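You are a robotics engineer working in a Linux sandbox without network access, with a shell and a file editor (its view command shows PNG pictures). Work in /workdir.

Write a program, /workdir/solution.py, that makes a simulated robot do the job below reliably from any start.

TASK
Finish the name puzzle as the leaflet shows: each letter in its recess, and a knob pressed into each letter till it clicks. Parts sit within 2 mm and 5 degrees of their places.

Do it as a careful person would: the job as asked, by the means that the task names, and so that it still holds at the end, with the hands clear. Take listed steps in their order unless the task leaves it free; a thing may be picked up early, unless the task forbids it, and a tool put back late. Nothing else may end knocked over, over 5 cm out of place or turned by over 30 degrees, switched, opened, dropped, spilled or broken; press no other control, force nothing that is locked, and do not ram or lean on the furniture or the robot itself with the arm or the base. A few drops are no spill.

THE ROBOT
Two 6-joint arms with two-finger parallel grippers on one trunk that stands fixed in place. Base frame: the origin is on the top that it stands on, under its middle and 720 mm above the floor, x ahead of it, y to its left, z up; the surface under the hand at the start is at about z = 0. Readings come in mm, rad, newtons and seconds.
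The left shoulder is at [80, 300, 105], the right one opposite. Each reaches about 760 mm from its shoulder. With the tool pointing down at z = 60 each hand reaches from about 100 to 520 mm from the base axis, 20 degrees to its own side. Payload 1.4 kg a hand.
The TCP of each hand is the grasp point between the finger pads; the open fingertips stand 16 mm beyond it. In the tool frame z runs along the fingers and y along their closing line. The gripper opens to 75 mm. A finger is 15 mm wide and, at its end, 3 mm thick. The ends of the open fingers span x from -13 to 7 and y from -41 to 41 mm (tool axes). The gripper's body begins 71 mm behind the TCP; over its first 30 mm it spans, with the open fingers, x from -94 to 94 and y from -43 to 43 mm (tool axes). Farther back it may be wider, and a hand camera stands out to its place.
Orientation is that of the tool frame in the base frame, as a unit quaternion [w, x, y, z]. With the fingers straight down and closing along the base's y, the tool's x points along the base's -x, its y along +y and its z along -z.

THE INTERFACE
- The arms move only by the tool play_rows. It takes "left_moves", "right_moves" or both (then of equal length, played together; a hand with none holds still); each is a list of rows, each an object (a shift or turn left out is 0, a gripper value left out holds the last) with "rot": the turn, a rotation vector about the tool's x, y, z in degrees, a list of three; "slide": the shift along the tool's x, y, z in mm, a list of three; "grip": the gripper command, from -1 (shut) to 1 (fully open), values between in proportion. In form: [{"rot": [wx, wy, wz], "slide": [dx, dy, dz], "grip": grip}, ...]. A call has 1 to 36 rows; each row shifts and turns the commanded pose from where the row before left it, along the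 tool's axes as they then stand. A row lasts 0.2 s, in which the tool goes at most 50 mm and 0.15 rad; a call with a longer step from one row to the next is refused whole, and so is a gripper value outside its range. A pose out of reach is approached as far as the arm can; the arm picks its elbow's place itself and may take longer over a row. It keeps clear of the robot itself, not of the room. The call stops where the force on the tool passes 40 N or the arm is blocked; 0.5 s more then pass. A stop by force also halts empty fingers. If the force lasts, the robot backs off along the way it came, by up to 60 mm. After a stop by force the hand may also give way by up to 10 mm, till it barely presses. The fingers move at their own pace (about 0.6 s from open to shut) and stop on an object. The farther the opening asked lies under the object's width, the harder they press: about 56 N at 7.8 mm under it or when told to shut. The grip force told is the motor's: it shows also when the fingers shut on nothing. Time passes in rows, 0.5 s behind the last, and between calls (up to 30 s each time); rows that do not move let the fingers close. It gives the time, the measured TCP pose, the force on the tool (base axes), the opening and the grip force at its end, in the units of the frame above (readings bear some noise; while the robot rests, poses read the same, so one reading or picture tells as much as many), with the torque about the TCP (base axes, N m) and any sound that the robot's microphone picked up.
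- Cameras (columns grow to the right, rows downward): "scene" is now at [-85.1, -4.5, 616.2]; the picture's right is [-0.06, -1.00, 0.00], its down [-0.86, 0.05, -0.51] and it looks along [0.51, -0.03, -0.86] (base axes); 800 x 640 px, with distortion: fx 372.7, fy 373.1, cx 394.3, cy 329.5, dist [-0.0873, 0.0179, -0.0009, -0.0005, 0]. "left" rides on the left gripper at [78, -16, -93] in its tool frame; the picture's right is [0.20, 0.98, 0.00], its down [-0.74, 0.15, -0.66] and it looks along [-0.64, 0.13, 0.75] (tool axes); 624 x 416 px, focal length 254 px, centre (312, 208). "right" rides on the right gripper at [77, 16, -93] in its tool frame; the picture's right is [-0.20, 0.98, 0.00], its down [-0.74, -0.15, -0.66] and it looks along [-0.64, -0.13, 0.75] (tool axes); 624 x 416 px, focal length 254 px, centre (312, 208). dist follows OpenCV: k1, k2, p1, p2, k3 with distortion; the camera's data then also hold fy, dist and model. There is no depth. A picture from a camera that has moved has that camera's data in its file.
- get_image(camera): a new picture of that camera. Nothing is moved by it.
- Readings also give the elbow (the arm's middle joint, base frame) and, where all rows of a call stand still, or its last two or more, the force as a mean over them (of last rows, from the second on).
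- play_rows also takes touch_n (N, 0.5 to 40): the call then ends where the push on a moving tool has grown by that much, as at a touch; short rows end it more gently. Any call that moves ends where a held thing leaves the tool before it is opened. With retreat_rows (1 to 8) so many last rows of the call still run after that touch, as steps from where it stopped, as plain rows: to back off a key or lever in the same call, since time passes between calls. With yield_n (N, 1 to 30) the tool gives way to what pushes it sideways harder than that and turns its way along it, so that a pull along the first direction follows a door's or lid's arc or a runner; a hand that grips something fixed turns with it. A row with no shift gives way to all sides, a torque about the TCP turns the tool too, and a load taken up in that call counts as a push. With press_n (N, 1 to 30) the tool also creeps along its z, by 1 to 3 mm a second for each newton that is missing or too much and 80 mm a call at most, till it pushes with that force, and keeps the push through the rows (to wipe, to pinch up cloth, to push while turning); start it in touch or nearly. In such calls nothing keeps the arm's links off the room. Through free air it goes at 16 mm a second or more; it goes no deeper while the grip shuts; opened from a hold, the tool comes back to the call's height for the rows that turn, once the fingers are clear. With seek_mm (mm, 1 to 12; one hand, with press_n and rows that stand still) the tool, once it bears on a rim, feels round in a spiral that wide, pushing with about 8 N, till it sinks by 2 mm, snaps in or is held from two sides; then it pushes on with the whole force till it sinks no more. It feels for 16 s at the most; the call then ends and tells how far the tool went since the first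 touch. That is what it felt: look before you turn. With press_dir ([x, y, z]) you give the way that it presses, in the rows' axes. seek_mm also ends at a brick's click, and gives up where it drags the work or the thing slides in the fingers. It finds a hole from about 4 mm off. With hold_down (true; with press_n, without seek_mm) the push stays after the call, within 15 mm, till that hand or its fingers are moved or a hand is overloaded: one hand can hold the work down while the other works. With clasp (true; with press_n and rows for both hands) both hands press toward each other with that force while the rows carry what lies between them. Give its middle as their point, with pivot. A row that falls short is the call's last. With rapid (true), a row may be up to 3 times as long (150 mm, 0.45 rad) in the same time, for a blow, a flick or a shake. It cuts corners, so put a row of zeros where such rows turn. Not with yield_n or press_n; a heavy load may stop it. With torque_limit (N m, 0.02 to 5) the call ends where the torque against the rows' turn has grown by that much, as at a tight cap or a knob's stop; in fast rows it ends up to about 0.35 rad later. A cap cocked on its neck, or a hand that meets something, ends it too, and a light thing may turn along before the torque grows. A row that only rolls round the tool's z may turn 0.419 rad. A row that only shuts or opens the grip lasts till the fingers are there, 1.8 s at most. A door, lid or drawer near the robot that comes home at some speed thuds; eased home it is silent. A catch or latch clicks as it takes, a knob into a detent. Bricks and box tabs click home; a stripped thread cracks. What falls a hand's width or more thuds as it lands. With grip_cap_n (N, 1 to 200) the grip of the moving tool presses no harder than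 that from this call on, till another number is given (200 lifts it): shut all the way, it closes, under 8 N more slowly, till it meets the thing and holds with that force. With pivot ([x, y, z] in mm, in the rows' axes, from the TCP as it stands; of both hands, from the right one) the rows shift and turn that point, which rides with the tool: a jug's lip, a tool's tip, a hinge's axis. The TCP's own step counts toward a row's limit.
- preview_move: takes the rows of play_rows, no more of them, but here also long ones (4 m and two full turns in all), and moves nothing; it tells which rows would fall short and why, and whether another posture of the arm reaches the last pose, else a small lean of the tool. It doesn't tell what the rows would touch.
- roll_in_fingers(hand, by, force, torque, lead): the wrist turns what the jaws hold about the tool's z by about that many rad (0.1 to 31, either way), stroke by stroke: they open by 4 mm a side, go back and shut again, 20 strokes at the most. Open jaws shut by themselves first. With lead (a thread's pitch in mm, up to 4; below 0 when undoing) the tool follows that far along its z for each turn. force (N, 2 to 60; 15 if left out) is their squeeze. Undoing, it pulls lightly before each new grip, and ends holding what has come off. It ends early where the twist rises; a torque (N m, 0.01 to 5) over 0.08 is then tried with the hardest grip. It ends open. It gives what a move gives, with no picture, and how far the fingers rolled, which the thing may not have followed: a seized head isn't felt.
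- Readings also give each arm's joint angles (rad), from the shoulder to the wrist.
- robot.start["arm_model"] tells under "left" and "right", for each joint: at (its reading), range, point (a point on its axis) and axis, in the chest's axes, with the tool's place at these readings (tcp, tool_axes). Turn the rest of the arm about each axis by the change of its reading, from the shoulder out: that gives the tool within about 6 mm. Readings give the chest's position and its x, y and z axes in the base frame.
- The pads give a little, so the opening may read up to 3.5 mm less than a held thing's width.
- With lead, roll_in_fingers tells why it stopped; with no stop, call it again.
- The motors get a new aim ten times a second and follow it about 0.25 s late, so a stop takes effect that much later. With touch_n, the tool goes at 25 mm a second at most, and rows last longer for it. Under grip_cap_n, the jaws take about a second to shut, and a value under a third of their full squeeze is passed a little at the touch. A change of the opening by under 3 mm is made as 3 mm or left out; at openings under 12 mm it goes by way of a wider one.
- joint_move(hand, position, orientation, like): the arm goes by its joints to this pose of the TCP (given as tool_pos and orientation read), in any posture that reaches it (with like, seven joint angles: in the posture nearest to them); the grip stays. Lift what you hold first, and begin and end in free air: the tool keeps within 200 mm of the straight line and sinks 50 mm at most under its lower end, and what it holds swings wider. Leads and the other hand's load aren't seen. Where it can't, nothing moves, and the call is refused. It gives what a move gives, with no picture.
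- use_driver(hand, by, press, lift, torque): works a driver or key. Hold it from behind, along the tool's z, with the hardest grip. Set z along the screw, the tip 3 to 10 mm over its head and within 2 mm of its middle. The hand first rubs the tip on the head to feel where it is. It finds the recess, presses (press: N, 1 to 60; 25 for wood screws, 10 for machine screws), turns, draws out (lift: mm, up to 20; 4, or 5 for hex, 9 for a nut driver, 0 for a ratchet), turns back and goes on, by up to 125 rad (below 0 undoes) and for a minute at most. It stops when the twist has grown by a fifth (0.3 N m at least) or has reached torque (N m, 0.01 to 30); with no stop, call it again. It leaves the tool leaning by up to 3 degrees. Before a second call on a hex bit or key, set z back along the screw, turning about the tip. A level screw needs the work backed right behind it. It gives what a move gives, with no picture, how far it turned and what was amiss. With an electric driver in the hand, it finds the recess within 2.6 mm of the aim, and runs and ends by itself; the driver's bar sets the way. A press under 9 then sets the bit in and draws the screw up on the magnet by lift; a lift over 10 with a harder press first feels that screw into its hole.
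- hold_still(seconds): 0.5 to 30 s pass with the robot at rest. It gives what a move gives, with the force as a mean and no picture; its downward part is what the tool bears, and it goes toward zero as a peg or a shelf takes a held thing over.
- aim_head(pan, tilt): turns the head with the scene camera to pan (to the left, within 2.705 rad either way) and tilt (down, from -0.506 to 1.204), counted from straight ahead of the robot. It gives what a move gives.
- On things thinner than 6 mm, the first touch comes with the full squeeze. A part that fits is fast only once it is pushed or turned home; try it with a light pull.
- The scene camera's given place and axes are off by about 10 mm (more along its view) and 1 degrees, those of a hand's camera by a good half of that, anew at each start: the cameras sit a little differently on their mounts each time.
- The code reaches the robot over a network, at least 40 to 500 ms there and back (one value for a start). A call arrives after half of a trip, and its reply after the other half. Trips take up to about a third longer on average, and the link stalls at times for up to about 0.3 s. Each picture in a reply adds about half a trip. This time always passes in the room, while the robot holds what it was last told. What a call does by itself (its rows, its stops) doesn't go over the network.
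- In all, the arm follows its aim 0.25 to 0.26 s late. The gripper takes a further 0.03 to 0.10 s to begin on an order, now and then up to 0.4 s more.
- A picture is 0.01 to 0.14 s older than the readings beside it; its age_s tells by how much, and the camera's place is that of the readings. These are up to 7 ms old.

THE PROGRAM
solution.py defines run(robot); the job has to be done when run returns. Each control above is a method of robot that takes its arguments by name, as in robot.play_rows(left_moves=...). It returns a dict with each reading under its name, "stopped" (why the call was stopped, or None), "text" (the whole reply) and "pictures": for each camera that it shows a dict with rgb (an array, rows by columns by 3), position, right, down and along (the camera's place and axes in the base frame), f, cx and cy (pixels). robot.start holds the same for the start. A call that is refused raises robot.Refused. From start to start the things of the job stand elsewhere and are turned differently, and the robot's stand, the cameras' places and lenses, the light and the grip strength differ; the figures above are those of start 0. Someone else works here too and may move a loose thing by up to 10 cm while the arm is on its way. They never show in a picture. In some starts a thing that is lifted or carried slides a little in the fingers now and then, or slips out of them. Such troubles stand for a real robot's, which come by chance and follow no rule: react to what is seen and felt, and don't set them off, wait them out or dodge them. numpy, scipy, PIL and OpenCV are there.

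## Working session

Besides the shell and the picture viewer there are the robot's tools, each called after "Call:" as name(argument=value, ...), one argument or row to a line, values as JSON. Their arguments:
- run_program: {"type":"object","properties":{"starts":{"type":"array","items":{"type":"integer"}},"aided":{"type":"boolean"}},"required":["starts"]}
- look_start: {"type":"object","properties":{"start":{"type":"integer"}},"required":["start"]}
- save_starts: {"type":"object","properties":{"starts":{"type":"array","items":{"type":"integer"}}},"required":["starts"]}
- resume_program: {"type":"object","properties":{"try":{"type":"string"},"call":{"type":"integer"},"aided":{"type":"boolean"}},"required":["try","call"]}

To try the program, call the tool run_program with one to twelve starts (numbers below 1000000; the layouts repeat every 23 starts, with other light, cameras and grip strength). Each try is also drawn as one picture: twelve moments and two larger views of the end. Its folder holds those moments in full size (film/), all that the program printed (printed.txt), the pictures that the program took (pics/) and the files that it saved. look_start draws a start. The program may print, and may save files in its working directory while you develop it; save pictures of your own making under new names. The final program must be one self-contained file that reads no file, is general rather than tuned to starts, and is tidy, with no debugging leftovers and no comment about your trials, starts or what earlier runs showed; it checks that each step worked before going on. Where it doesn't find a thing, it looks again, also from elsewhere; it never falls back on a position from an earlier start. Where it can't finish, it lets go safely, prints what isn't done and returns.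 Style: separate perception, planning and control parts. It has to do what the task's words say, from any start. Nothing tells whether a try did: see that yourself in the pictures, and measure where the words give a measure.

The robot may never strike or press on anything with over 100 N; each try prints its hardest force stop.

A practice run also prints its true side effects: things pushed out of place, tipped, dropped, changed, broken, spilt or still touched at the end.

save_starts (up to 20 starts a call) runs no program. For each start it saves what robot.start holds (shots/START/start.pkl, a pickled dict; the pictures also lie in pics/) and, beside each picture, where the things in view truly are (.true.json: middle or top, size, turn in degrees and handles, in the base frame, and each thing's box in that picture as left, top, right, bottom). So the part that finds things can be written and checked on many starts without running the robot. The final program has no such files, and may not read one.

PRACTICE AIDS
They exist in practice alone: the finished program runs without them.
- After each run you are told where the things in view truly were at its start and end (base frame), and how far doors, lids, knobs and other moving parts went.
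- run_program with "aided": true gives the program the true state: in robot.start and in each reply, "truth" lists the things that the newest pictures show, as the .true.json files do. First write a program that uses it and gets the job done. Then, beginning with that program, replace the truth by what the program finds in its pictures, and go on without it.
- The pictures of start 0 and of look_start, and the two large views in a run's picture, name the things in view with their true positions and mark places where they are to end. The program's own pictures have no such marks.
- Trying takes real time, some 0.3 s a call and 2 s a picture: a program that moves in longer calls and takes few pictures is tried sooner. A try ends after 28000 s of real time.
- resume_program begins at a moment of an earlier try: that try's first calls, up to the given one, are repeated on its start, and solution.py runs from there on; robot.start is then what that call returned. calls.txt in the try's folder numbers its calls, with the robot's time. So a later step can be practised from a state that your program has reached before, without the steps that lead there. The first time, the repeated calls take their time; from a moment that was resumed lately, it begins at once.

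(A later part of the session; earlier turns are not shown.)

```bash
cd /workdir; cat dev/src/50_planning.py dev/src/70_control.py dev/src/80_job.py dev/src/95_dev.py dev/e5.py
```

```text
# ======================================================================================
# Planning: free room and paths
# ======================================================================================


class Obstacles:
    """Distances to the things on the table, which are kept as outlines with a height each."""
    CORNER = np.array([-120.0, -820.0])
    SHAPE = (1900, 660)

    def __init__(self, workplace, without=()):
        self.workplace = workplace
        layers = {}

        def add(outline, top):
            fill(layers.setdefault(top, np.ones(self.SHAPE, np.uint8)), outline - self.CORNER, 0)
        add(workplace.on_table(BASE_OUTLINE), BASE_TOP)
        add(workplace.on_table(STOPS_OUTLINE), STOP_TOP)
        for stand in STAND_PLACES:
            add(workplace.on_table(stand + STAND_OUTLINE), STOP_TOP)
        for part in workplace.parts:
            if part not in without:
                shell = carry(part.pose, part.shell())
                top = 3.0 * np.ceil(shell[:, 2].max() / 3 - 0.2)
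                for outline in [hull(shell[:, :2])] if part.is_knob else np.split(shell[:, :2], 2):
                    add(outline, top)
        for outline in workplace.clutter:
            add(outline, 45.0)
            add(outline.mean(0) + 0.75 * (outline - outline.mean(0)), 115.0)
        add(48 * circle(24), 700.0)
        for hand in HANDS:
            add(arm_foot(hand)[:2] + 52 * circle(24), 160.0)
        self.layers = {top: cv2.distanceTransform(free, cv2.DIST_L2, 5) for top, free in layers.items()}

    def to_things(self, points):
        cells = np.clip(np.nan_to_num(points[..., :2] - self.CORNER + 0.5), 0, np.array(self.SHAPE[::-1]) - 1).astype(int)
        gaps = []
        for top, distances in self.layers.items():
            beside, above = distances[cells[..., 1], cells[..., 0]], points[..., 2] - top
            gaps.append(np.where(beside > 0, np.hypot(beside, np.maximum(above, 0)), above))
        return np.min(gaps, axis=0)

    def to_floor(self, points):
        return points[..., 2] - np.minimum(self.workplace.floor(points, 2.0), BOARD_TOP)

    def to_shelf(self, points):
        back, z = carry(invert(self.workplace.base), points)[..., 1], points[..., 2]
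        level = np.maximum(np.maximum(SHELF_UNDERSIDE - z, z - SHELF_TOP), 0)
        leaflet = (LEAFLET_FOOT - back) * np.cos(LEAFLET_LEAN) + (z - SHELF_TOP) * np.sin(LEAFLET_LEAN)
        return np.minimum(np.hypot(np.maximum(SHELF_FRONT - back, 0), level), np.where(z > SHELF_TOP, leaflet, np.inf))

    def room(self, poses, balls):
        """The least distance of balls that ride on poses to anything."""
        points = carry(poses, balls[:, :3])
        gaps = np.minimum(np.minimum(self.to_things(points), self.to_floor(points)), self.to_shelf(points))
        return (gaps - balls[:, 3]).min(axis=-1)

    def room_of_arm(self, hand, joints):
        """The room of the arm and of the hand, without its fingertips."""
        upper, fore, wrist, tool = link_poses(hand, joints)
        hand_balls = np.vstack([body_balls(hand)] + [finger_balls(opening).reshape(2, -1, 4)[side, -9:]
                                                     for opening in (20, 60) for side in (0, 1)])
        limb = carry(invert(upper) @ tool, hand_balls[:, :3])
        to_limb = np.hypot(length(limb[..., :2]), np.maximum(limb[..., 2] - UPPER_ARM, 0)) - hand_balls[:, 3] - 42
        return np.min([self.room(tool, hand_balls), self.room(wrist, WRIST_BALLS), self.room(fore, FOREARM_BALLS[1:]),
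                       to_limb.min(axis=-1)], axis=0)

    def room_of_all(self, hand, joints, balls):
        """The room of the arm and of further balls on its tool."""
        return np.minimum(self.room_of_arm(hand, joints), self.room(tool_pose(hand, joints), balls))


def joint_line(start, end, step):
    count = max(1, int(np.ceil(np.abs(end - start).max() / step)))
    return np.linspace(start, end, count + 1)


def joint_distance(start, end):
    return length((end - start) * [1.0, 1.0, 1.0, 0.6, 0.6, 0.35])


def plan_path(hand, start, goal, obstacles, balls, margin):
    """Joint waypoints from start to goal that keep a margin, less only near the ends; or None."""
    at_ends = obstacles.room_of_all(hand, np.array([start, goal]), balls)

    def is_free(a, b):
        line = joint_line(a, b, 0.025)
        allowed = np.minimum(at_ends[0] + 40 * joint_distance(line, start), at_ends[1] + 40 * joint_distance(line, goal))
        return np.all(obstacles.room_of_all(hand, line, balls) >= np.minimum(margin, allowed - 1.5))
    if is_free(start, goal):
        return [start, goal]
    random = np.random.default_rng(0)
    spread = random.uniform(0.05, 0.7, (1500, 1)) * [0.6, 1, 1, 1, 0.7, 0.5]
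    nodes = start + random.uniform(-0.05, 1.05, (1500, 1)) * (goal - start) + spread * random.normal(size=(1500, 6))
    nodes = nodes[joint_room(nodes) > 0.08]
    nodes = nodes[obstacles.room_of_all(hand, nodes, balls) > margin + 8]
    nodes = nodes[np.argsort(joint_distance(start, nodes) + joint_distance(nodes, goal))][:250]
    from_start, to_goal = [], []
    for node in nodes:
        first, second = is_free(start, node), is_free(node, goal)
        if first and second:
            return [start, node, goal]
        if first:
            from_start.append(node)
        if second:
            to_goal.append(node)
    for first, second in itertools.product(from_start[:12], to_goal[:12]):
        if is_free(first, second):
            return [start, first, second, goal]
    return None


# ======================================================================================
# Planning: viewpoints
# ======================================================================================


def viewpoints(hand, mount, aims, distances, obstacles, margin, count=4000):
    """Joints and camera poses from which a hand's camera looks down at one of some points."""
    random = np.random.default_rng(1)
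    tools = (turn(Z, random.uniform(-np.pi, np.pi, count)) @ FINGERS_DOWN
             @ turn(Y, random.uniform(-20 * DEG, 35 * DEG, count)) @ turn(X, random.uniform(-25 * DEG, 25 * DEG, count)))
    cameras = tools @ mount
    sights = cameras[:, :3, :3] @ unit(np.array([0.0, -0.33, 1.0]))
    cameras[:, :3, 3] = aims[random.integers(len(aims), size=count)] - sights * random.uniform(*distances, (count, 1))
    joints = solve_joints(hand, cameras @ invert(mount))
    keep = (joint_room(joints) > 0.1) & (sights[:, 2] < -0.6)
    joints, cameras = joints[keep], cameras[keep]
    keep = obstacles.room_of_all(hand, joints, finger_balls(FULL_OPENING)) > margin
    return joints[keep], cameras[keep]


def coverage(lens, cameras, points, farthest):
    """Which points each camera would see, from near enough and steeply enough."""
    local = carry(invert(cameras), points)
    steep = place(cameras)[:, 2:] - points[:, 2] > 0.6 * length(local)
    return lens.shows(lens.project(local), 25) & (length(local) < farthest) & steep


def calibration_views(hand, lens, mount, obstacles, count):
    """Joints from which a hand sees much of the base, in postures that differ widely."""
    marks = carry(obstacles.workplace.base, [(u, v, 0) for u in np.linspace(-150, 150, 16) for v in (-28, 28)])
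    joints, cameras = viewpoints(hand, mount, marks, (170, 330), obstacles, 32)
    seen = coverage(lens, cameras, marks, 380).sum(1)
    joints, seen = joints[seen >= 0.7 * seen.max(initial=1)], seen[seen >= 0.7 * seen.max(initial=1)]
    if not len(joints):
        return []
    chosen = [joints[seen.argmax()]]
    while len(chosen) < count:
        chosen.append(joints[np.min([joint_distance(joints, other) for other in chosen], axis=0).argmax()])
    tour = [chosen.pop(0)]
    while chosen:
        tour.append(chosen.pop(int(joint_distance(np.array(chosen), tour[-1]).argmin())))
    return tour


def survey_cells(workplace):
    """Points that cover the part of the table where loose parts may lie."""
    cells = carry(workplace.base, [(u, v, -6) for u in np.arange(-500, 501, 20) for v in np.arange(-200, 121, 20)])
    free = workplace.floor(cells) < BASE_TOP
    for hand in HANDS:
        free &= length(cells - arm_foot(hand)) > 85
    return cells[free]


def survey_views(arms, cells, obstacles):
    """Few hands and joints from which all the cells are seen, the most telling first."""
    options, seen = [], []
    for arm in arms:
        joints, cameras = viewpoints(arm.hand, arm.camera_on_tool, cells, (170, 290), obstacles, 20, 8000)
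        options += [(arm, posture) for posture in joints]
        seen.append(coverage(arm.lens, cameras, cells, 310))
    seen, chosen = np.vstack(seen), []
    while seen.sum(1).max(initial=0) > 1:
        best = seen.sum(1).argmax()
        chosen.append(options[best])
        seen = seen[:, ~seen[best]]
    return chosen


def parking_joints(hand):
    """A posture out of the way, with the hand high and turned off to its own side."""
    return np.array([SIDE[hand] * 1.45, -0.25, 1.55, 1.2, 0.0, 0.0])


# ======================================================================================
# Control
# ======================================================================================


class Setback(Exception):
    """A step did not go as planned; what is known has to be checked before another try."""


class Arm:
    """One arm with its hand camera.  Its poses are the true ones, by the calibration."""
    # How far each joint comes to rest behind its command.
    FRICTION_LAG = np.array([4.0, 11.0, 10.0, 9.0, 8.0, 7.0]) * 1e-3

    def __init__(self, robot, hand, calibration):
        self.robot, self.hand, self.calibration = robot, hand, calibration
        self.note(robot.start)
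        self.command = self.readings
        self.command_known = False
        picture = robot.start["pictures"][hand]
        self.stated_mount = invert(tool_pose(hand, self.readings)) @ stated_pose(picture)
        self.camera_on_tool = self.stated_mount
        self.lens = Lens(picture)
        self.lens.hide_hand(self.stated_mount, FULL_OPENING, 20)
        self.load = np.zeros((0, 4))

    # ---- state

    def note(self, reply):
        angles, side = reply[self.hand + "_joint angles"], SIDE[self.hand]
        self.readings = np.array([-side * angles[0], angles[1], angles[3], angles[4],
                                  side * (angles[5] - np.pi / 2), side * angles[6]])
        self.opening = reply[self.hand + "_gripper_width"]
        self.reply = reply

    @property
    def trend(self):
        return np.tanh((self.command - self.readings) / 0.004)

    @property
    def joints(self):
        return self.readings + self.calibration.error(self.hand, self.readings, self.trend)

    @property
    def tool(self):
        return tool_pose(self.hand, self.joints) @ self.calibration.tool_offset(self.hand)

    def joints_for(self, tool):
        return solve_joints(self.hand, tool @ invert(self.calibration.tool_offset(self.hand)))

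    def picture(self):
        picture = self.robot.get_image(camera=self.hand)["pictures"][self.hand]
        self.readings = solve_joints(self.hand, stated_pose(picture) @ invert(self.stated_mount))
        return picture

    def look(self):
        picture = self.picture()
        view = View(picture, self.tool @ self.camera_on_tool)
        view.hide_hand(self.camera_on_tool, self.opening)
        trace_view(self, picture, view)  #DEV
        return view

    # ---- motion

    def commands_for(self, path):
        """Joint commands that bring the true joints along a path, allowing for their friction."""
        commands, trend, reached = [], self.trend, self.joints
        for joints in path:
            moving = np.abs(joints - reached) > 0.0015
            trend = np.where(moving, np.sign(joints - reached), trend)
            reached = np.where(moving, joints, reached)
            commands.append(joints - self.calibration.error(self.hand, joints, trend) + self.FRICTION_LAG * trend)
        return np.array(commands)

    def play(self, commands, rest=2, **options):
        """Play joint commands, one a row; tell whether all of them were played."""
        poses = tool_pose(self.hand, np.vstack([self.command, commands]))
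        rows = [{"slide": step[:3].tolist(), "rot": (step[3:] / DEG).tolist()}
                for step in untwist(invert(poses[:-1]) @ poses[1:])] + [{}] * rest
        for first in range(0, len(rows), 36):
            self.note(self.robot.play_rows(**{self.hand + "_moves": rows[first:first + 36]}, **options))
            if self.reply["stopped"] or any("out of reach" in key for key in self.reply):
                trace("stopped", self.reply["stopped"], [v for k, v in self.reply.items() if "out of reach" in k])  #DEV
                self.command, self.command_known = self.readings, False
                return False
        self.command = commands[-1]
        return True

    def regain_command(self):
        """After a stop the commanded pose is only roughly known; set it anew where the hand is."""
        if not self.command_known:
            pose = tool_pose(self.hand, self.readings)
            x, y, z, w = Rotation.from_matrix(pose[:3, :3]).as_quat().tolist()
            self.command = self.readings
            try:
                self.note(self.robot.joint_move(hand=self.hand, position=place(pose).tolist(), orientation=[w, x, y, z]))
                self.command_known = True
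            except self.robot.Refused as refusal:
                trace("refused", refusal)  #DEV
                pass

    def travel(self, goal, obstacles, margin=14.0):
        """Go to true joint angles on a free path."""
        self.regain_command()
        balls = np.vstack([finger_balls(self.opening), self.load])
        waypoints = plan_path(self.hand, self.joints, goal, obstacles, balls, margin)
        if waypoints is None:
            raise Setback(f"no free path for the {self.hand} arm")
        path = []
        for start, end in zip(waypoints, waypoints[1:]):
            poses = tool_pose(self.hand, np.linspace(start, end, 21))
            steps = untwist(invert(poses[:-1]) @ poses[1:])
            count = int(20 * max(length(steps[:, :3]).max() / 26, length(steps[:, 3:]).max() / 0.085)) + 2
            shares = np.linspace(0, 1, count + 1)[1:]
            path += [start + (end - start) * (share - 0.4 * np.sin(2 * np.pi * share) / (2 * np.pi)) for share in shares]
        if not self.play(self.commands_for(path)):
            raise Setback(f"the {self.hand} arm was stopped on its way")

    def follow(self, tools, **options):
        """Take the tool through poses, one a row; tell whether it went all the way."""
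        path = self.joints_for(np.asarray(tools))
        if joint_room(path).min() < -0.06:
            raise Setback(f"a pose is beyond the {self.hand} arm's reach")
        return self.play(self.commands_for(path), **options)

    def slide(self, goal, step=10.0, **options):
        """Take the tool straight to a pose, so many mm a row; tell whether it went all the way."""
        way = untwist(invert(self.tool) @ goal)
        count = int(max(length(way[:3]) / step, length(way[3:]) / 0.06)) + 1
        return self.follow(between(self.tool, goal, np.linspace(0, 1, count + 1)[1:]), **options)

    def miss(self, goal, point):
        """How far a point on the tool is from where it would be at the goal."""
        return carry(self.tool, point) - carry(goal, point)

    def grip(self, opening, force=200.0):
        """Open to a width, or shut with a force."""
        row = {"grip": float(np.clip(2 * opening / FULL_OPENING - 1, -1, 1))}
        self.note(self.robot.play_rows(**{self.hand + "_moves": [row, {}, {}]}, grip_cap_n=force))


# ======================================================================================
# The job
# ======================================================================================


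class Job:
    def __init__(self, robot):
        self.robot = robot
        self.workplace = self.calibration = None
        self.arms = {}
        self.scene_correction = np.eye(4)

    # ---- getting to know the work place

    def scene(self):
        picture = self.robot.get_image(camera="scene")["pictures"]["scene"]
        view = View(picture, self.scene_correction @ stated_pose(picture))
        trace_view(None, picture, view)  #DEV
        return view

    def aim_head(self, point):
        self.robot.aim_head(pan=float(np.arctan2(point[1], point[0] + 100)), tilt=1.02)

    def park(self, arm):
        if joint_distance(arm.joints, parking_joints(arm.hand)) > 0.15:
            arm.travel(parking_joints(arm.hand), Obstacles(self.workplace), 20)

    def go(self, arm, joints, without=(), margin=14.0):
        """Take an arm somewhere, with the other one out of its way."""
        for other in self.arms.values():
            if other is not arm:
                self.park(other)
        arm.travel(joints, Obstacles(self.workplace, without), margin)

    def prepare(self):
        picture = self.robot.start["pictures"]["scene"]
        base = find_base_roughly(View(picture, stated_pose(picture)))
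        self.workplace = Workplace(base)
        self.calibration = Calibration(base)
        self.arms = {hand: Arm(self.robot, hand, self.calibration) for hand in HANDS}
        for arm in self.arms.values():
            self.park(arm)
        self.aim_head(place(base))
        overview = self.scene()
        rough = find_base_roughly(overview)
        self.workplace.base = self.calibration.rough_base = rough
        self.workplace.clutter = find_clutter(overview, self.workplace)
        for arm in sorted(self.arms.values(), key=lambda arm: length(arm_foot(arm.hand) - place(rough))):
            self.calibrate(arm)
        self.scene_correction = shift(place(self.workplace.base) - place(rough))
        overview = View({**LOG[0]["picture"]}, self.scene_correction @ overview.pose)
        for name in NAME:
            fit = find_letter(overview, name, self.workplace, place(rough), 540)
            if fit:
                self.workplace.letters[name] = Part(name, fit.pose)
                trace(name, place(fit.pose), heading(fit.pose) / DEG)  #DEV

    def calibrate(self, arm):
        """Look at the base from several postures, to learn the camera's mount and the joints' errors."""
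        shots = []
        for joints in calibration_views(arm.hand, arm.lens, arm.camera_on_tool, Obstacles(self.workplace), 7):
            self.go(arm, joints, margin=28)
            shots.append((arm.picture(), arm.readings, arm.trend, arm.tool))
        mount = find_mount([shot[0] for shot in shots], arm.stated_mount, arm.opening)
        trace("mount", untwist(invert(arm.stated_mount) @ mount) * [1, 1, 1, 57, 57, 57])  #DEV
        arm.camera_on_tool = mount
        arm.lens.hide_hand(mount, FULL_OPENING, 6)
        for picture, readings, trend, tool in shots:
            view = View(picture, tool @ mount)
            view.hide_hand(mount, arm.opening)
            trace_view(arm, picture, view)  #DEV
            fit = find_base(view, self.workplace.base)
            trace("base", fit.support, fit.count, untwist(invert(self.workplace.base) @ fit.pose) * [1, 1, 1, 57, 57, 57])  #DEV
            if fit.support > 0.7 and fit.count > 50:
                tool_on_base = invert(fit.pose) @ tool
                self.calibration.add(arm.hand, readings, trend, tool_on_base, trust_moved(fit.information, tool_on_base))
        self.calibration.solve()
        self.workplace.base = self.calibration.base
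        trace("calibrated", place(self.workplace.base), heading(self.workplace.base) / DEG, "\n", self.calibration.terms(arm.hand) * [[57], [57], [57], [1]])  #DEV


import pickle, time, zlib  #DEV
np.set_printoptions(precision=2, suppress=True, linewidth=200)  #DEV
LOG = []  #DEV
NOTES = []  #DEV
def trace(*a): NOTES.append(f"[{len(LOG)}] " + " ".join(f"{x:.2f}" if isinstance(x, float) else str(x) for x in a)); open("trace.txt", "a").write(NOTES[-1] + "\n")  #DEV
def trace_view(arm, picture, view): LOG.append(dict(hand=arm and arm.hand, picture=picture, pose=view.pose, opening=arm and arm.opening, mount=arm and arm.camera_on_tool, tool=arm and arm.tool, time=arm and arm.reply["time_s"]))  #DEV
def trace_save(**k): pickle.dump(dict(views=LOG, **k), open("log.pkl", "wb"))  #DEV
def run(robot):
    job = Job(robot)
    try:
        t=time.process_time()
        job.prepare()
        views = survey_views(list(job.arms.values()), survey_cells(job.workplace), Obstacles(job.workplace))
        views.sort(key=lambda v:(v[0].hand,v[1][0]))
        for arm, joints in views:
            job.go(arm, joints); v=arm.look(); trace(arm.hand, v.eye, (arm.joints-joints)*1000)
        print(len(views),'views',time.process_time()-t,'cpu',arm.reply['time_s'])
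    finally:
        trace_save(sightings=job.calibration.sightings,values=job.calibration.values,rough=job.calibration.rough_base,base=job.workplace.base,clutter=job.workplace.clutter,letters={k:p.pose for k,p in job.workplace.letters.items()})
```

```bash
cd /workdir; cat dev/c4.py dev/lst.py dev/dump.py dev/mont.py dev/t1.py; ls runs/011_start3 runs/011_start3/* | head -50; ls shots | head -40
```

```text
exec(open('dev/c3.py').read().split('def res(')[0].replace("print(d,b-[295,yb,18],[len(v) for v in L['sightings'].values()])","pass"))
def res(s,x):
    h,B,q,tr,tools,W=s; x=x.reshape(-1,6); tq=torque(h,q)
    q=q+x[0]+x[1]*(q-Calibration.MIDDLE)+x[2]*tr+x[3]*tq+x[4]*np.tanh(tq/.05)+x[12]*np.sin(q*2)+x[13]*np.cos(q*2)
    y,sh,el,pi,si,ro=q.T
    G=shift(arm_foot(h))@twist(x[5])@turn(Z,y)@shift(SHOULDER)@twist(x[6])@turn(Y,sh)@shift(UPPER_ARM*Z)@twist(x[7])@turn(Y,el-np.pi/2)@shift(FOREARM)@twist(x[8])@turn(Y,pi-np.pi/2)@shift(-WRIST_LINK*Z)@twist(x[9])@turn(X,si)@twist(x[10])@turn(Z,ro)@FINGERS_DOWN@shift(WRIST_TO_TCP)@twist(x[11])
    return (W@untwist(invert(B@tools)@G)[...,None]).ravel()
N=84; Js=[];Rs=[]
for s in S:
    x=np.zeros(N); 
    for it in range(2):
        r=res(s,x); J=np.array([(res(s,x+1e-6*e)-r)/1e-6 for e in np.eye(N)]).T
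        if it==0: x[:6]=np.linalg.lstsq(J[:,:6],-r,rcond=None)[0]
    Js.append(J); Rs.append(r-J@x)
G={'off':np.arange(6),'gain':6+np.arange(6),'play':12+np.arange(6),'sag':18+np.arange(6),'step':24+np.arange(6),'footxy':[30,31],'footz':[32],'foottilt':[33,34],'linkt':[36+6*k+i for k in range(5) for i in range(3)],'linkr':[39+6*k+i for k in range(5) for i in range(3)],'toolt':[66,67,68],'toolr':[69,70,71],'ecc':np.arange(72,84)}
U={'off':.02,'gain':.005,'play':.001,'sag':.001,'step':.002,'footxy':1.5,'footz':1,'foottilt':.003,'linkt':.5,'linkr':.002,'toolt':1,'toolr':.003,'ecc':.003}
def vecs(p):
    v=np.zeros((2,N))
    for i,k in enumerate(G): v[0,G[k]]=U[k]*np.exp(p[i]); v[1,G[k]]=U[k]*np.exp(p[13+i])
    return v
def evid(p,show=False):
    sh,own=vecs(p); H=np.eye(N);b=np.zeros(N);c=0;ld=0
    for J,r in zip(Js,Rs):
        C=np.diag(np.tile(np.exp(2*np.repeat(p[26:28],3)),7))+(J*own)@(J*own).T; Ci=invert(C); A=J*sh; H+=A.T@Ci@A; b+=A.T@Ci@r; c+=r@Ci@r; ld+=np.linalg.slogdet(C)[1]
    x=np.linalg.solve(H,b)
    if show: 
        k=np.full((14,6),57.3); k[5:12,:3]=1; print((-x*sh).reshape(-1,6)*k)
    return c-b@x+ld+np.linalg.slogdet(H)[1]
from scipy.optimize import minimize
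r=minimize(evid,np.zeros(28),method='L-BFGS-B',bounds=[(-4,3)]*28,options=dict(maxiter=40)); p=r.x; print(r.fun,np.exp(p[26:]))
for i,k in enumerate(G): print(k,'shared %.4f own %.4f'%(U[k]*np.exp(p[i]),U[k]*np.exp(p[13+i])))
evid(p,True)
sh,own=vecs(p); sg=np.hypot(sh,own)
for s,J,r0 in zip(S,Js,Rs):
    C=np.diag(np.tile(np.exp(2*np.repeat(p[26:28],3)),7))+(J*sg)@(J*sg).T; x=-sg*((J*sg).T@np.linalg.solve(C,r0)); print(s[0],x[:6]*57,x[30:33],x[33:35]*57)
import json,sys
for s in range(25):
    T={}
    for c in ['scene','left','right']:
        d=json.load(open(f'shots/{s}/pics/000_{c}.true.json'))
        for t in d['things']: T[(t['name'],tuple(t['centre']))]=t
    T=list(T.values())
    b=[t for t in T if 'base' in t['name']]
    o=f'{s}: base {[ (t["centre"][:2],t["yaw"]) for t in b]} '
    nm={46:'H',52:'A',44:'Z',42:'E',40:'L'}
    for t in T:
        if 'letter' in t['name']: o+=f' {nm.get(int(t["size"][0]),t["size"])}({t["centre"][0]:.0f},{t["centre"][1]:.0f},y{t["yaw"]:.0f}{",T%d"%t["tilt"] if t["tilt"] else ""})'
    o+='\n      '
    for t in T:
        if 'knob' in t['name']: o+=f' k({t["centre"][0]:.0f},{t["centre"][1]:.0f},{t["centre"][2]:.0f},y{t["yaw"]:.0f},T{t["tilt"]})'
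    print(o)
import pickle,sys,os
from PIL import Image
for d in sys.argv[1:]:
    L=pickle.load(open(d+'/log.pkl','rb'))['views']; os.makedirs(d+'/v',exist_ok=True)
    for i,l in enumerate(L): Image.fromarray(l['picture']['rgb']).save(f"{d}/v/{i:03d}.png")
    print(len(L))
import sys
from PIL import Image, ImageDraw
# usage: mont.py out cols scale files...
out,cols,sc=sys.argv[1],int(sys.argv[2]),float(sys.argv[3])
ims=[]
for f in sys.argv[4:]:
    box=None
    if ':' in f:
        f,b=f.split(':'); box=tuple(int(x) for x in b.split(','))
    im=Image.open(f).convert('RGB')
    if box: im=im.crop(box)
    im=im.resize((int(im.width*sc),int(im.height*sc)),Image.BICUBIC)
    ImageDraw.Draw(im).text((3,3),f.split('/')[-1],fill=(0,255,255))
    ims.append(im)
w=max(i.width for i in ims);h=max(i.height for i in ims)
W=Image.new('RGB',(w*cols,h*((len(ims)+cols-1)//cols)))
for i,im in enumerate(ims): W.paste(im,((i%cols)*w,(i//cols)*h))
W.save(out)
import sys; sys.path.insert(0,'/workdir/dev')
from lib import *
import json
nm={46:'H',52:'A',44:'Z',42:'E',40:'L'}
for s in range(0,25):
    st=pickle.load(open(f'shots/{s}/start.pkl','rb')); p=st['pictures']['scene']; v=View(p,stated_pose(p)); t0=time.time()
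    B=find_base_roughly(v)
    if B is None: print(s,'no base'); continue
    W=Workplace(B); o=f'{s} {place(B)[:2]} {heading(B)/DEG:.0f} '
    T={nm[int(t['size'][0])]:t for t in json.load(open(f'shots/{s}/pics/000_scene.true.json'))['things'] if 'letter' in t['name']}
    for k in NAME:
        f=find_letter(v,k,W,place(B),540)
        if f is None: o+=f' {k}:-'+('!' if k in T else '')
        elif k in T: o+=f' {k}:{length(place(f.pose)[:2]-T[k]["centre"][:2]):.0f},{((heading(f.pose)/DEG-T[k]["yaw"])+90)%(180 if k in "HZ" else 360)-90:.0f},{f.support:.2f}'
        else: o+=f' {k}:?{place(f.pose)[:2]}'
    print(o,[(c.min(0).round(),c.max(0).round()) for c in find_clutter(v,W)].__repr__().replace('array',''),f'{time.time()-t0:.1f}s')
runs/011_start3/calls.txt
runs/011_start3/film.png
runs/011_start3/log.pkl
runs/011_start3/printed.txt
runs/011_start3/sight.pkl
runs/011_start3/solution.py
runs/011_start3/trace.txt

runs/011_start3:
calls.txt
film
film.png
log.pkl
pics
printed.txt
sight.pkl
solution.py
trace.txt

runs/011_start3/film:
00_0s.png
01_12s.png
02_21s.png
03_40s.png
04_52s.png
05_68s.png
06_88s.png
07_102s.png
08_131s.png
09_147s.png
10_170s.png
11_189s.png

runs/011_start3/pics:
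000_left.json
000_left.png
000_right.json
000_right.png
000_scene.json
000_scene.png
008_scene.json
008_scene.png
011_left.json
011_left.png
013_left.json
013_left.png
016_left.json
016_left.png
018_left.json
018_left.png
0
1
10
11
12
13
14
15
16
17
18
19
2
20
21
22
23
24
3
4
5
6
7
8
9
```

View /workdir/start0/pics/000_scene.png

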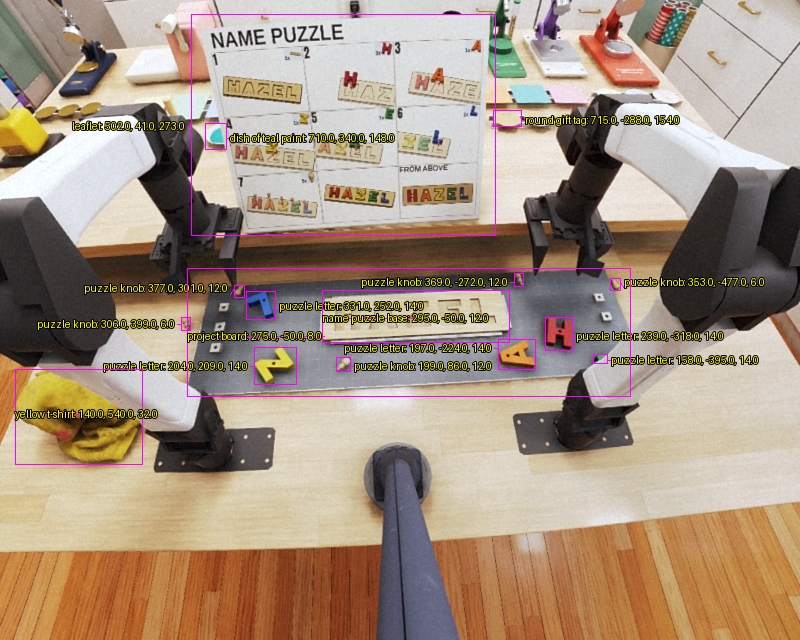

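```bash
cd /workdir; python dev/lst.py | sed 's/  */ /g' | head -46; cat dev/c3.py | head -30
```

```text
0: base [([295.0, -50.0], -90.0)] H(239,-318,y-107) A(197,-224,y6) Z(204,209,y36) E(158,-395,y92) L(331,252,y111)
 k(377,301,12,y41,T83) k(199,86,12,y-168,T83) k(306,399,6,y-95,T83) k(353,-477,6,y-57,T83) k(369,-272,12,y-109,T83)
1: base [([295.0, -50.0], -90.0)] H(335,-305,y-12) A(289,-478,y-33,T8) Z(177,257,y-145) E(198,-395,y47) L(376,191,y-93)
 k(391,340,12,y-44,T83) k(239,159,12,y124,T83) k(303,264,12,y87,T83) k(371,-122,12,y-63,T83) k(188,-280,12,y170,T83)
2: base [] H(250,-91,y-73) A(185,-228,y21) Z(226,566,y147) E(352,-278,y172,T9) L(368,394,y-44)
 k(384,564,12,y119,T83) k(172,537,12,y-30,T83) k(296,611,6,y109,T83) k(381,-120,12,y11,T83) k(343,-114,12,y-17,T83)
3: base [([295.0, 150.0], -90.0)] H(338,-138,y-54) A(191,-267,y130) Z(160,567,y77) E(186,-169,y-52) L(344,467,y-7)
 k(353,346,12,y-159,T83) k(209,412,12,y58,T83) k(337,-281,6,y-82,T83) k(389,-247,12,y2,T83)
4: base [([295.0, -50.0], -90.0)] H(227,-416,y-74) A(161,-189,y23) Z(306,381,y-8,T9) E(354,-482,y-137,T8) L(354,193,y-154)
 k(390,296,12,y13,T83) k(161,241,12,y50,T83) k(118,179,6,y-24,T83) k(204,-328,12,y-127,T83)
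5: base [([295.0, 50.0], -90.0)] H(370,-227,y10) A(202,-332,y49) Z(295,289,y-26) E(290,-183,y-112) L(344,380,y88)
 k(358,322,12,y27,T83) k(192,439,12,y-59,T83) k(201,237,12,y-159,T83) k(212,-178,12,y145,T83) k(340,-356,12,y14,T83)
6: base [] H(164,-117,y-128) A(176,-245,y103) Z(149,590,y179,T7) E(372,-219,y31) L(347,467,y18)
 k(335,525,22,y-90,T0) k(255,616,6,y90,T83) k(295,-167,12,y-77,T83) k(241,-103,12,y-4,T83)
7: base [([295.0, -50.0], -90.0)] H(369,-349,y-92) Z(179,221,y131) E(290,-282,y145) L(365,370,y90)
 k(359,296,12,y29,T83) k(222,111,12,y-55,T83) k(213,421,6,y163,T83) k(374,-169,12,y81,T83) k(223,-400,12,y-33,T83)
8: base [([295.0, 50.0], -90.0)] H(185,-208,y176) A(195,-100,y-114) Z(194,356,y-129) E(188,-378,y140,T8) L(361,364,y72)
 k(388,469,12,y117,T83) k(272,506,6,y-86,T83) k(299,-292,12,y-90,T83) k(216,-267,12,y-75,T83)
9: base [] H(271,-79,y149) A(145,-1,y-23,T8) Z(197,443,y51) E(371,-230,y142) L(335,400,y170)
 k(384,335,12,y4,T83) k(206,356,12,y159,T83) k(155,358,11,y178,T113) k(305,-287,6,y-66,T83) k(215,-84,12,y99,T83)
10: base [([295.0, 50.0], -90.0)] H(302,-254,y-88) A(157,-130,y-9) Z(198,499,y-24,T6) E(189,-269,y30) L(329,270,y-175)
 k(368,394,12,y80,T83) k(196,356,12,y53,T83) k(225,-108,12,y-135,T83) k(188,-196,12,y-151,T83)
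11: base [([295.0, -50.0], -90.0)] H(329,-357,y-120) A(190,-249,y74) Z(211,195,y-35) E(151,-333,y2,T15) L(366,216,y127)
 k(340,275,12,y72,T83) k(245,290,12,y-65,T83) k(142,189,8,y152,T67) k(187,-397,12,y-117,T83) k(178,-465,12,y-95,T82)
12: base [([295.0, 250.0], -90.0)] H(154,88,y63,T10) A(172,-123,y73) Z(196,437,y129) E(145,-4,y-117,T8) L(336,525,y174)
 k(355,617,12,y-66,T83) k(260,636,12,y9,T83) k(256,532,12,y-113,T83) k(375,-79,12,y69,T83) k(297,-191,6,y-32,T83)
13: base [([295.0, 50.0], -90.0)] H(347,-171,y-14) A(186,-355,y147) Z(184,196,y-28) E(155,-172,y127) L(335,300,y170)
 k(388,319,12,y25,T83) k(183,360,12,y157,T83) k(214,-174,12,y-119,T83) k(372,-72,12,y-41,T83)
14: base [([295.0, 50.0], -90.0)] H(302,-183,y113) A(142,-142,y157,T13) Z(146,230,y70,T10) E(220,-263,y158) L(341,341,y-148)
 k(359,398,12,y-76,T83) k(201,449,12,y130,T83) k(225,315,12,y101,T83) k(195,-350,12,y-88,T83) k(148,-232,6,y-156,T83)
15: base [([295.0, -50.0], -90.0)] H(217,-478,y-48,T8) A(180,-242,y54) Z(296,388,y177,T8) E(343,-362,y74) L(335,200,y170)
 k(337,268,12,y-86,T83) k(113,101,6,y23,T83) k(204,119,12,y151,T83) k(374,-190,12,y-77,T83)
16: base [([295.0, -50.0], -90.0)] H(258,-375,y-15) A(155,-302,y-80,T12) Z(242,390,y-68,T7) E(197,-469,y-165) L(376,294,y19)
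 k(343,151,12,y54,T83) k(182,144,12,y-85,T83) k(277,269,12,y-117,T83) k(373,-393,12,y98,T83) k(298,-463,12,y-5,T83)
17: base [([295.0, -50.0], -90.0)] H(370,-281,y-36) A(332,-474,y139,T12) Z(261,212,y-61) E(217,-421,y-71) L(362,354,y152)
 k(382,291,12,y19,T83) k(187,223,12,y84,T83) k(170,151,12,y137,T83) k(258,-353,12,y-24,T83) k(301,-291,12,y82,T83)
18: base [([295.0, 50.0], -90.0)] H(191,-148,y11) A(175,-337,y-25) E(318,-225,y-27) L(342,335,y85)
 k(382,242,12,y-11,T83) k(242,290,12,y34,T83) k(353,-337,12,y43,T83) k(371,-279,12,y-141,T83)
19: base [([295.0, -50.0], -90.0)] H(255,-477,y15,T9) A(173,-281,y-166) Z(133,117,y-102,T7) L(364,256,y176)
 k(371,16,12,y-51,T83) k(173,243,12,y-176,T83) k(224,413,6,y79,T83) k(307,-378,12,y138,T83) k(379,-106,12,y-30,T83)
20: base [([295.0, 150.0], -90.0)] H(357,-129,y73) A(148,-109,y-167,T10) Z(195,584,y-27,T8) E(239,-122,y166) L(335,400,y170)
 k(387,322,12,y49,T83) k(256,612,6,y139,T83) k(261,454,12,y-100,T83) k(186,-198,12,y171,T83) k(335,-234,12,y-15,T83)
21: base [] H(341,-73,y-144) A(150,12,y-55,T8) Z(146,480,y136,T8) E(325,-156,y6) L(367,391,y45)
 k(370,515,12,y19,T83) k(177,601,6,y-91,T83) k(259,599,6,y-104,T83) k(157,-140,11,y166,T79) k(199,-193,12,y144,T83)
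22: base [([295.0, -50.0], -90.0)] H(195,-447,y-89) A(145,-210,y15,T14) Z(256,194,y-40) E(203,-376,y-151) L(342,194,y132)
 k(380,294,12,y130,T83) k(187,184,12,y91,T83) k(165,339,12,y175,T83) k(291,-283,12,y96,T83) k(386,-395,12,y-125,T83)
import sys; sys.path.insert(0,'/workdir/dev')
from lib import *
import glob
S=[]
for d in sorted(glob.glob('runs/011*')):
    L=pickle.load(open(d+'/sight.pkl','rb')); b=place(L['base']); yb=round(b[1]/50)*50; print(d,b-[295,yb,18],[len(v) for v in L['sightings'].values()])
    B=shift([295,yb,18])@turn(Z,-np.pi/2)
    for h in HANDS: S.append((h,B,*map(np.array,zip(*L['sightings'][h]))))
def torque(h,q):
    u,f,w,t=link_poses(h,q); j=carry(f,FOREARM)
    P=[place(u)*[0,0,0]+arm_foot(h),place(u),place(f),j,place(w),place(w)]; A=[u[:,:3,2]*0+Z,u[:,:3,1],u[:,:3,1],u[:,:3,1],w[:,:3,0],-t[:,:3,2]]
    ms=[((P[1]+P[2])/2,1.3,1),((P[2]+P[3])/2,0.9,2),((P[3]+P[4])/2,0.45,3),(P[4],0.35,4),(carry(t,[-40,0,-95]),0.7,5)]
    return np.stack([sum((np.cross(p-P[i],[0,0,-9.81*m])*A[i]).sum(1) for p,m,k in ms if k>=i) for i in range(6)],1)/1000
def res(s,x):
    h,B,q,tr,tools,W=s; x=x.reshape(-1,6); tq=torque(h,q); m=np.array([SIDE[h],1,1,1,SIDE[h],SIDE[h]])
    dq=x[0]+x[1]*(q-Calibration.MIDDLE)+x[2]*tr+x[4]*tq+x[5]*np.tanh(tq/.05)
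    G=shift(x[6,:3]*[1,SIDE[h],1])@tool_pose(h,q+dq)@twist(x[3])
    return (W@untwist(invert(B@tools)@G)[...,None]).ravel()
N=42; Js=[];Rs=[]
for s in S:
    x=np.zeros(N); 
    for it in range(2):
        r=res(s,x); J=np.array([(res(s,x+1e-6*e)-r)/1e-6 for e in np.eye(N)]).T
        if it==0: x[:6]=np.linalg.lstsq(J[:,:6],-r,rcond=None)[0]
    Js.append(J); Rs.append(r-J@x)
def sg(off,gain,play,tool,sag,step,foot): return np.r_[np.repeat([off,gain,play],6),[tool]*3,[tool*.003]*3,np.repeat([sag,step],6),[foot]*3,0,0,0]
def evid(sh,own,show=False):
    H=np.eye(N);b=np.zeros(N);c=0;ld=0
    for J,r in zip(Js,Rs):
        C=np.eye(len(r))+(J*own)@(J*own).T; Ci=invert(C); A=J*sh; H+=A.T@Ci@A; b+=A.T@Ci@r; c+=r@Ci@r; ld+=np.linalg.slogdet(C)[1]
```

```bash
cd /workdir; python dev/dump.py runs/011_start6 runs/011_start3; python dev/mont.py dev/m1.png 3 0.8 runs/011_start6/v/0{15..26}.png
```

```text
27
27
```

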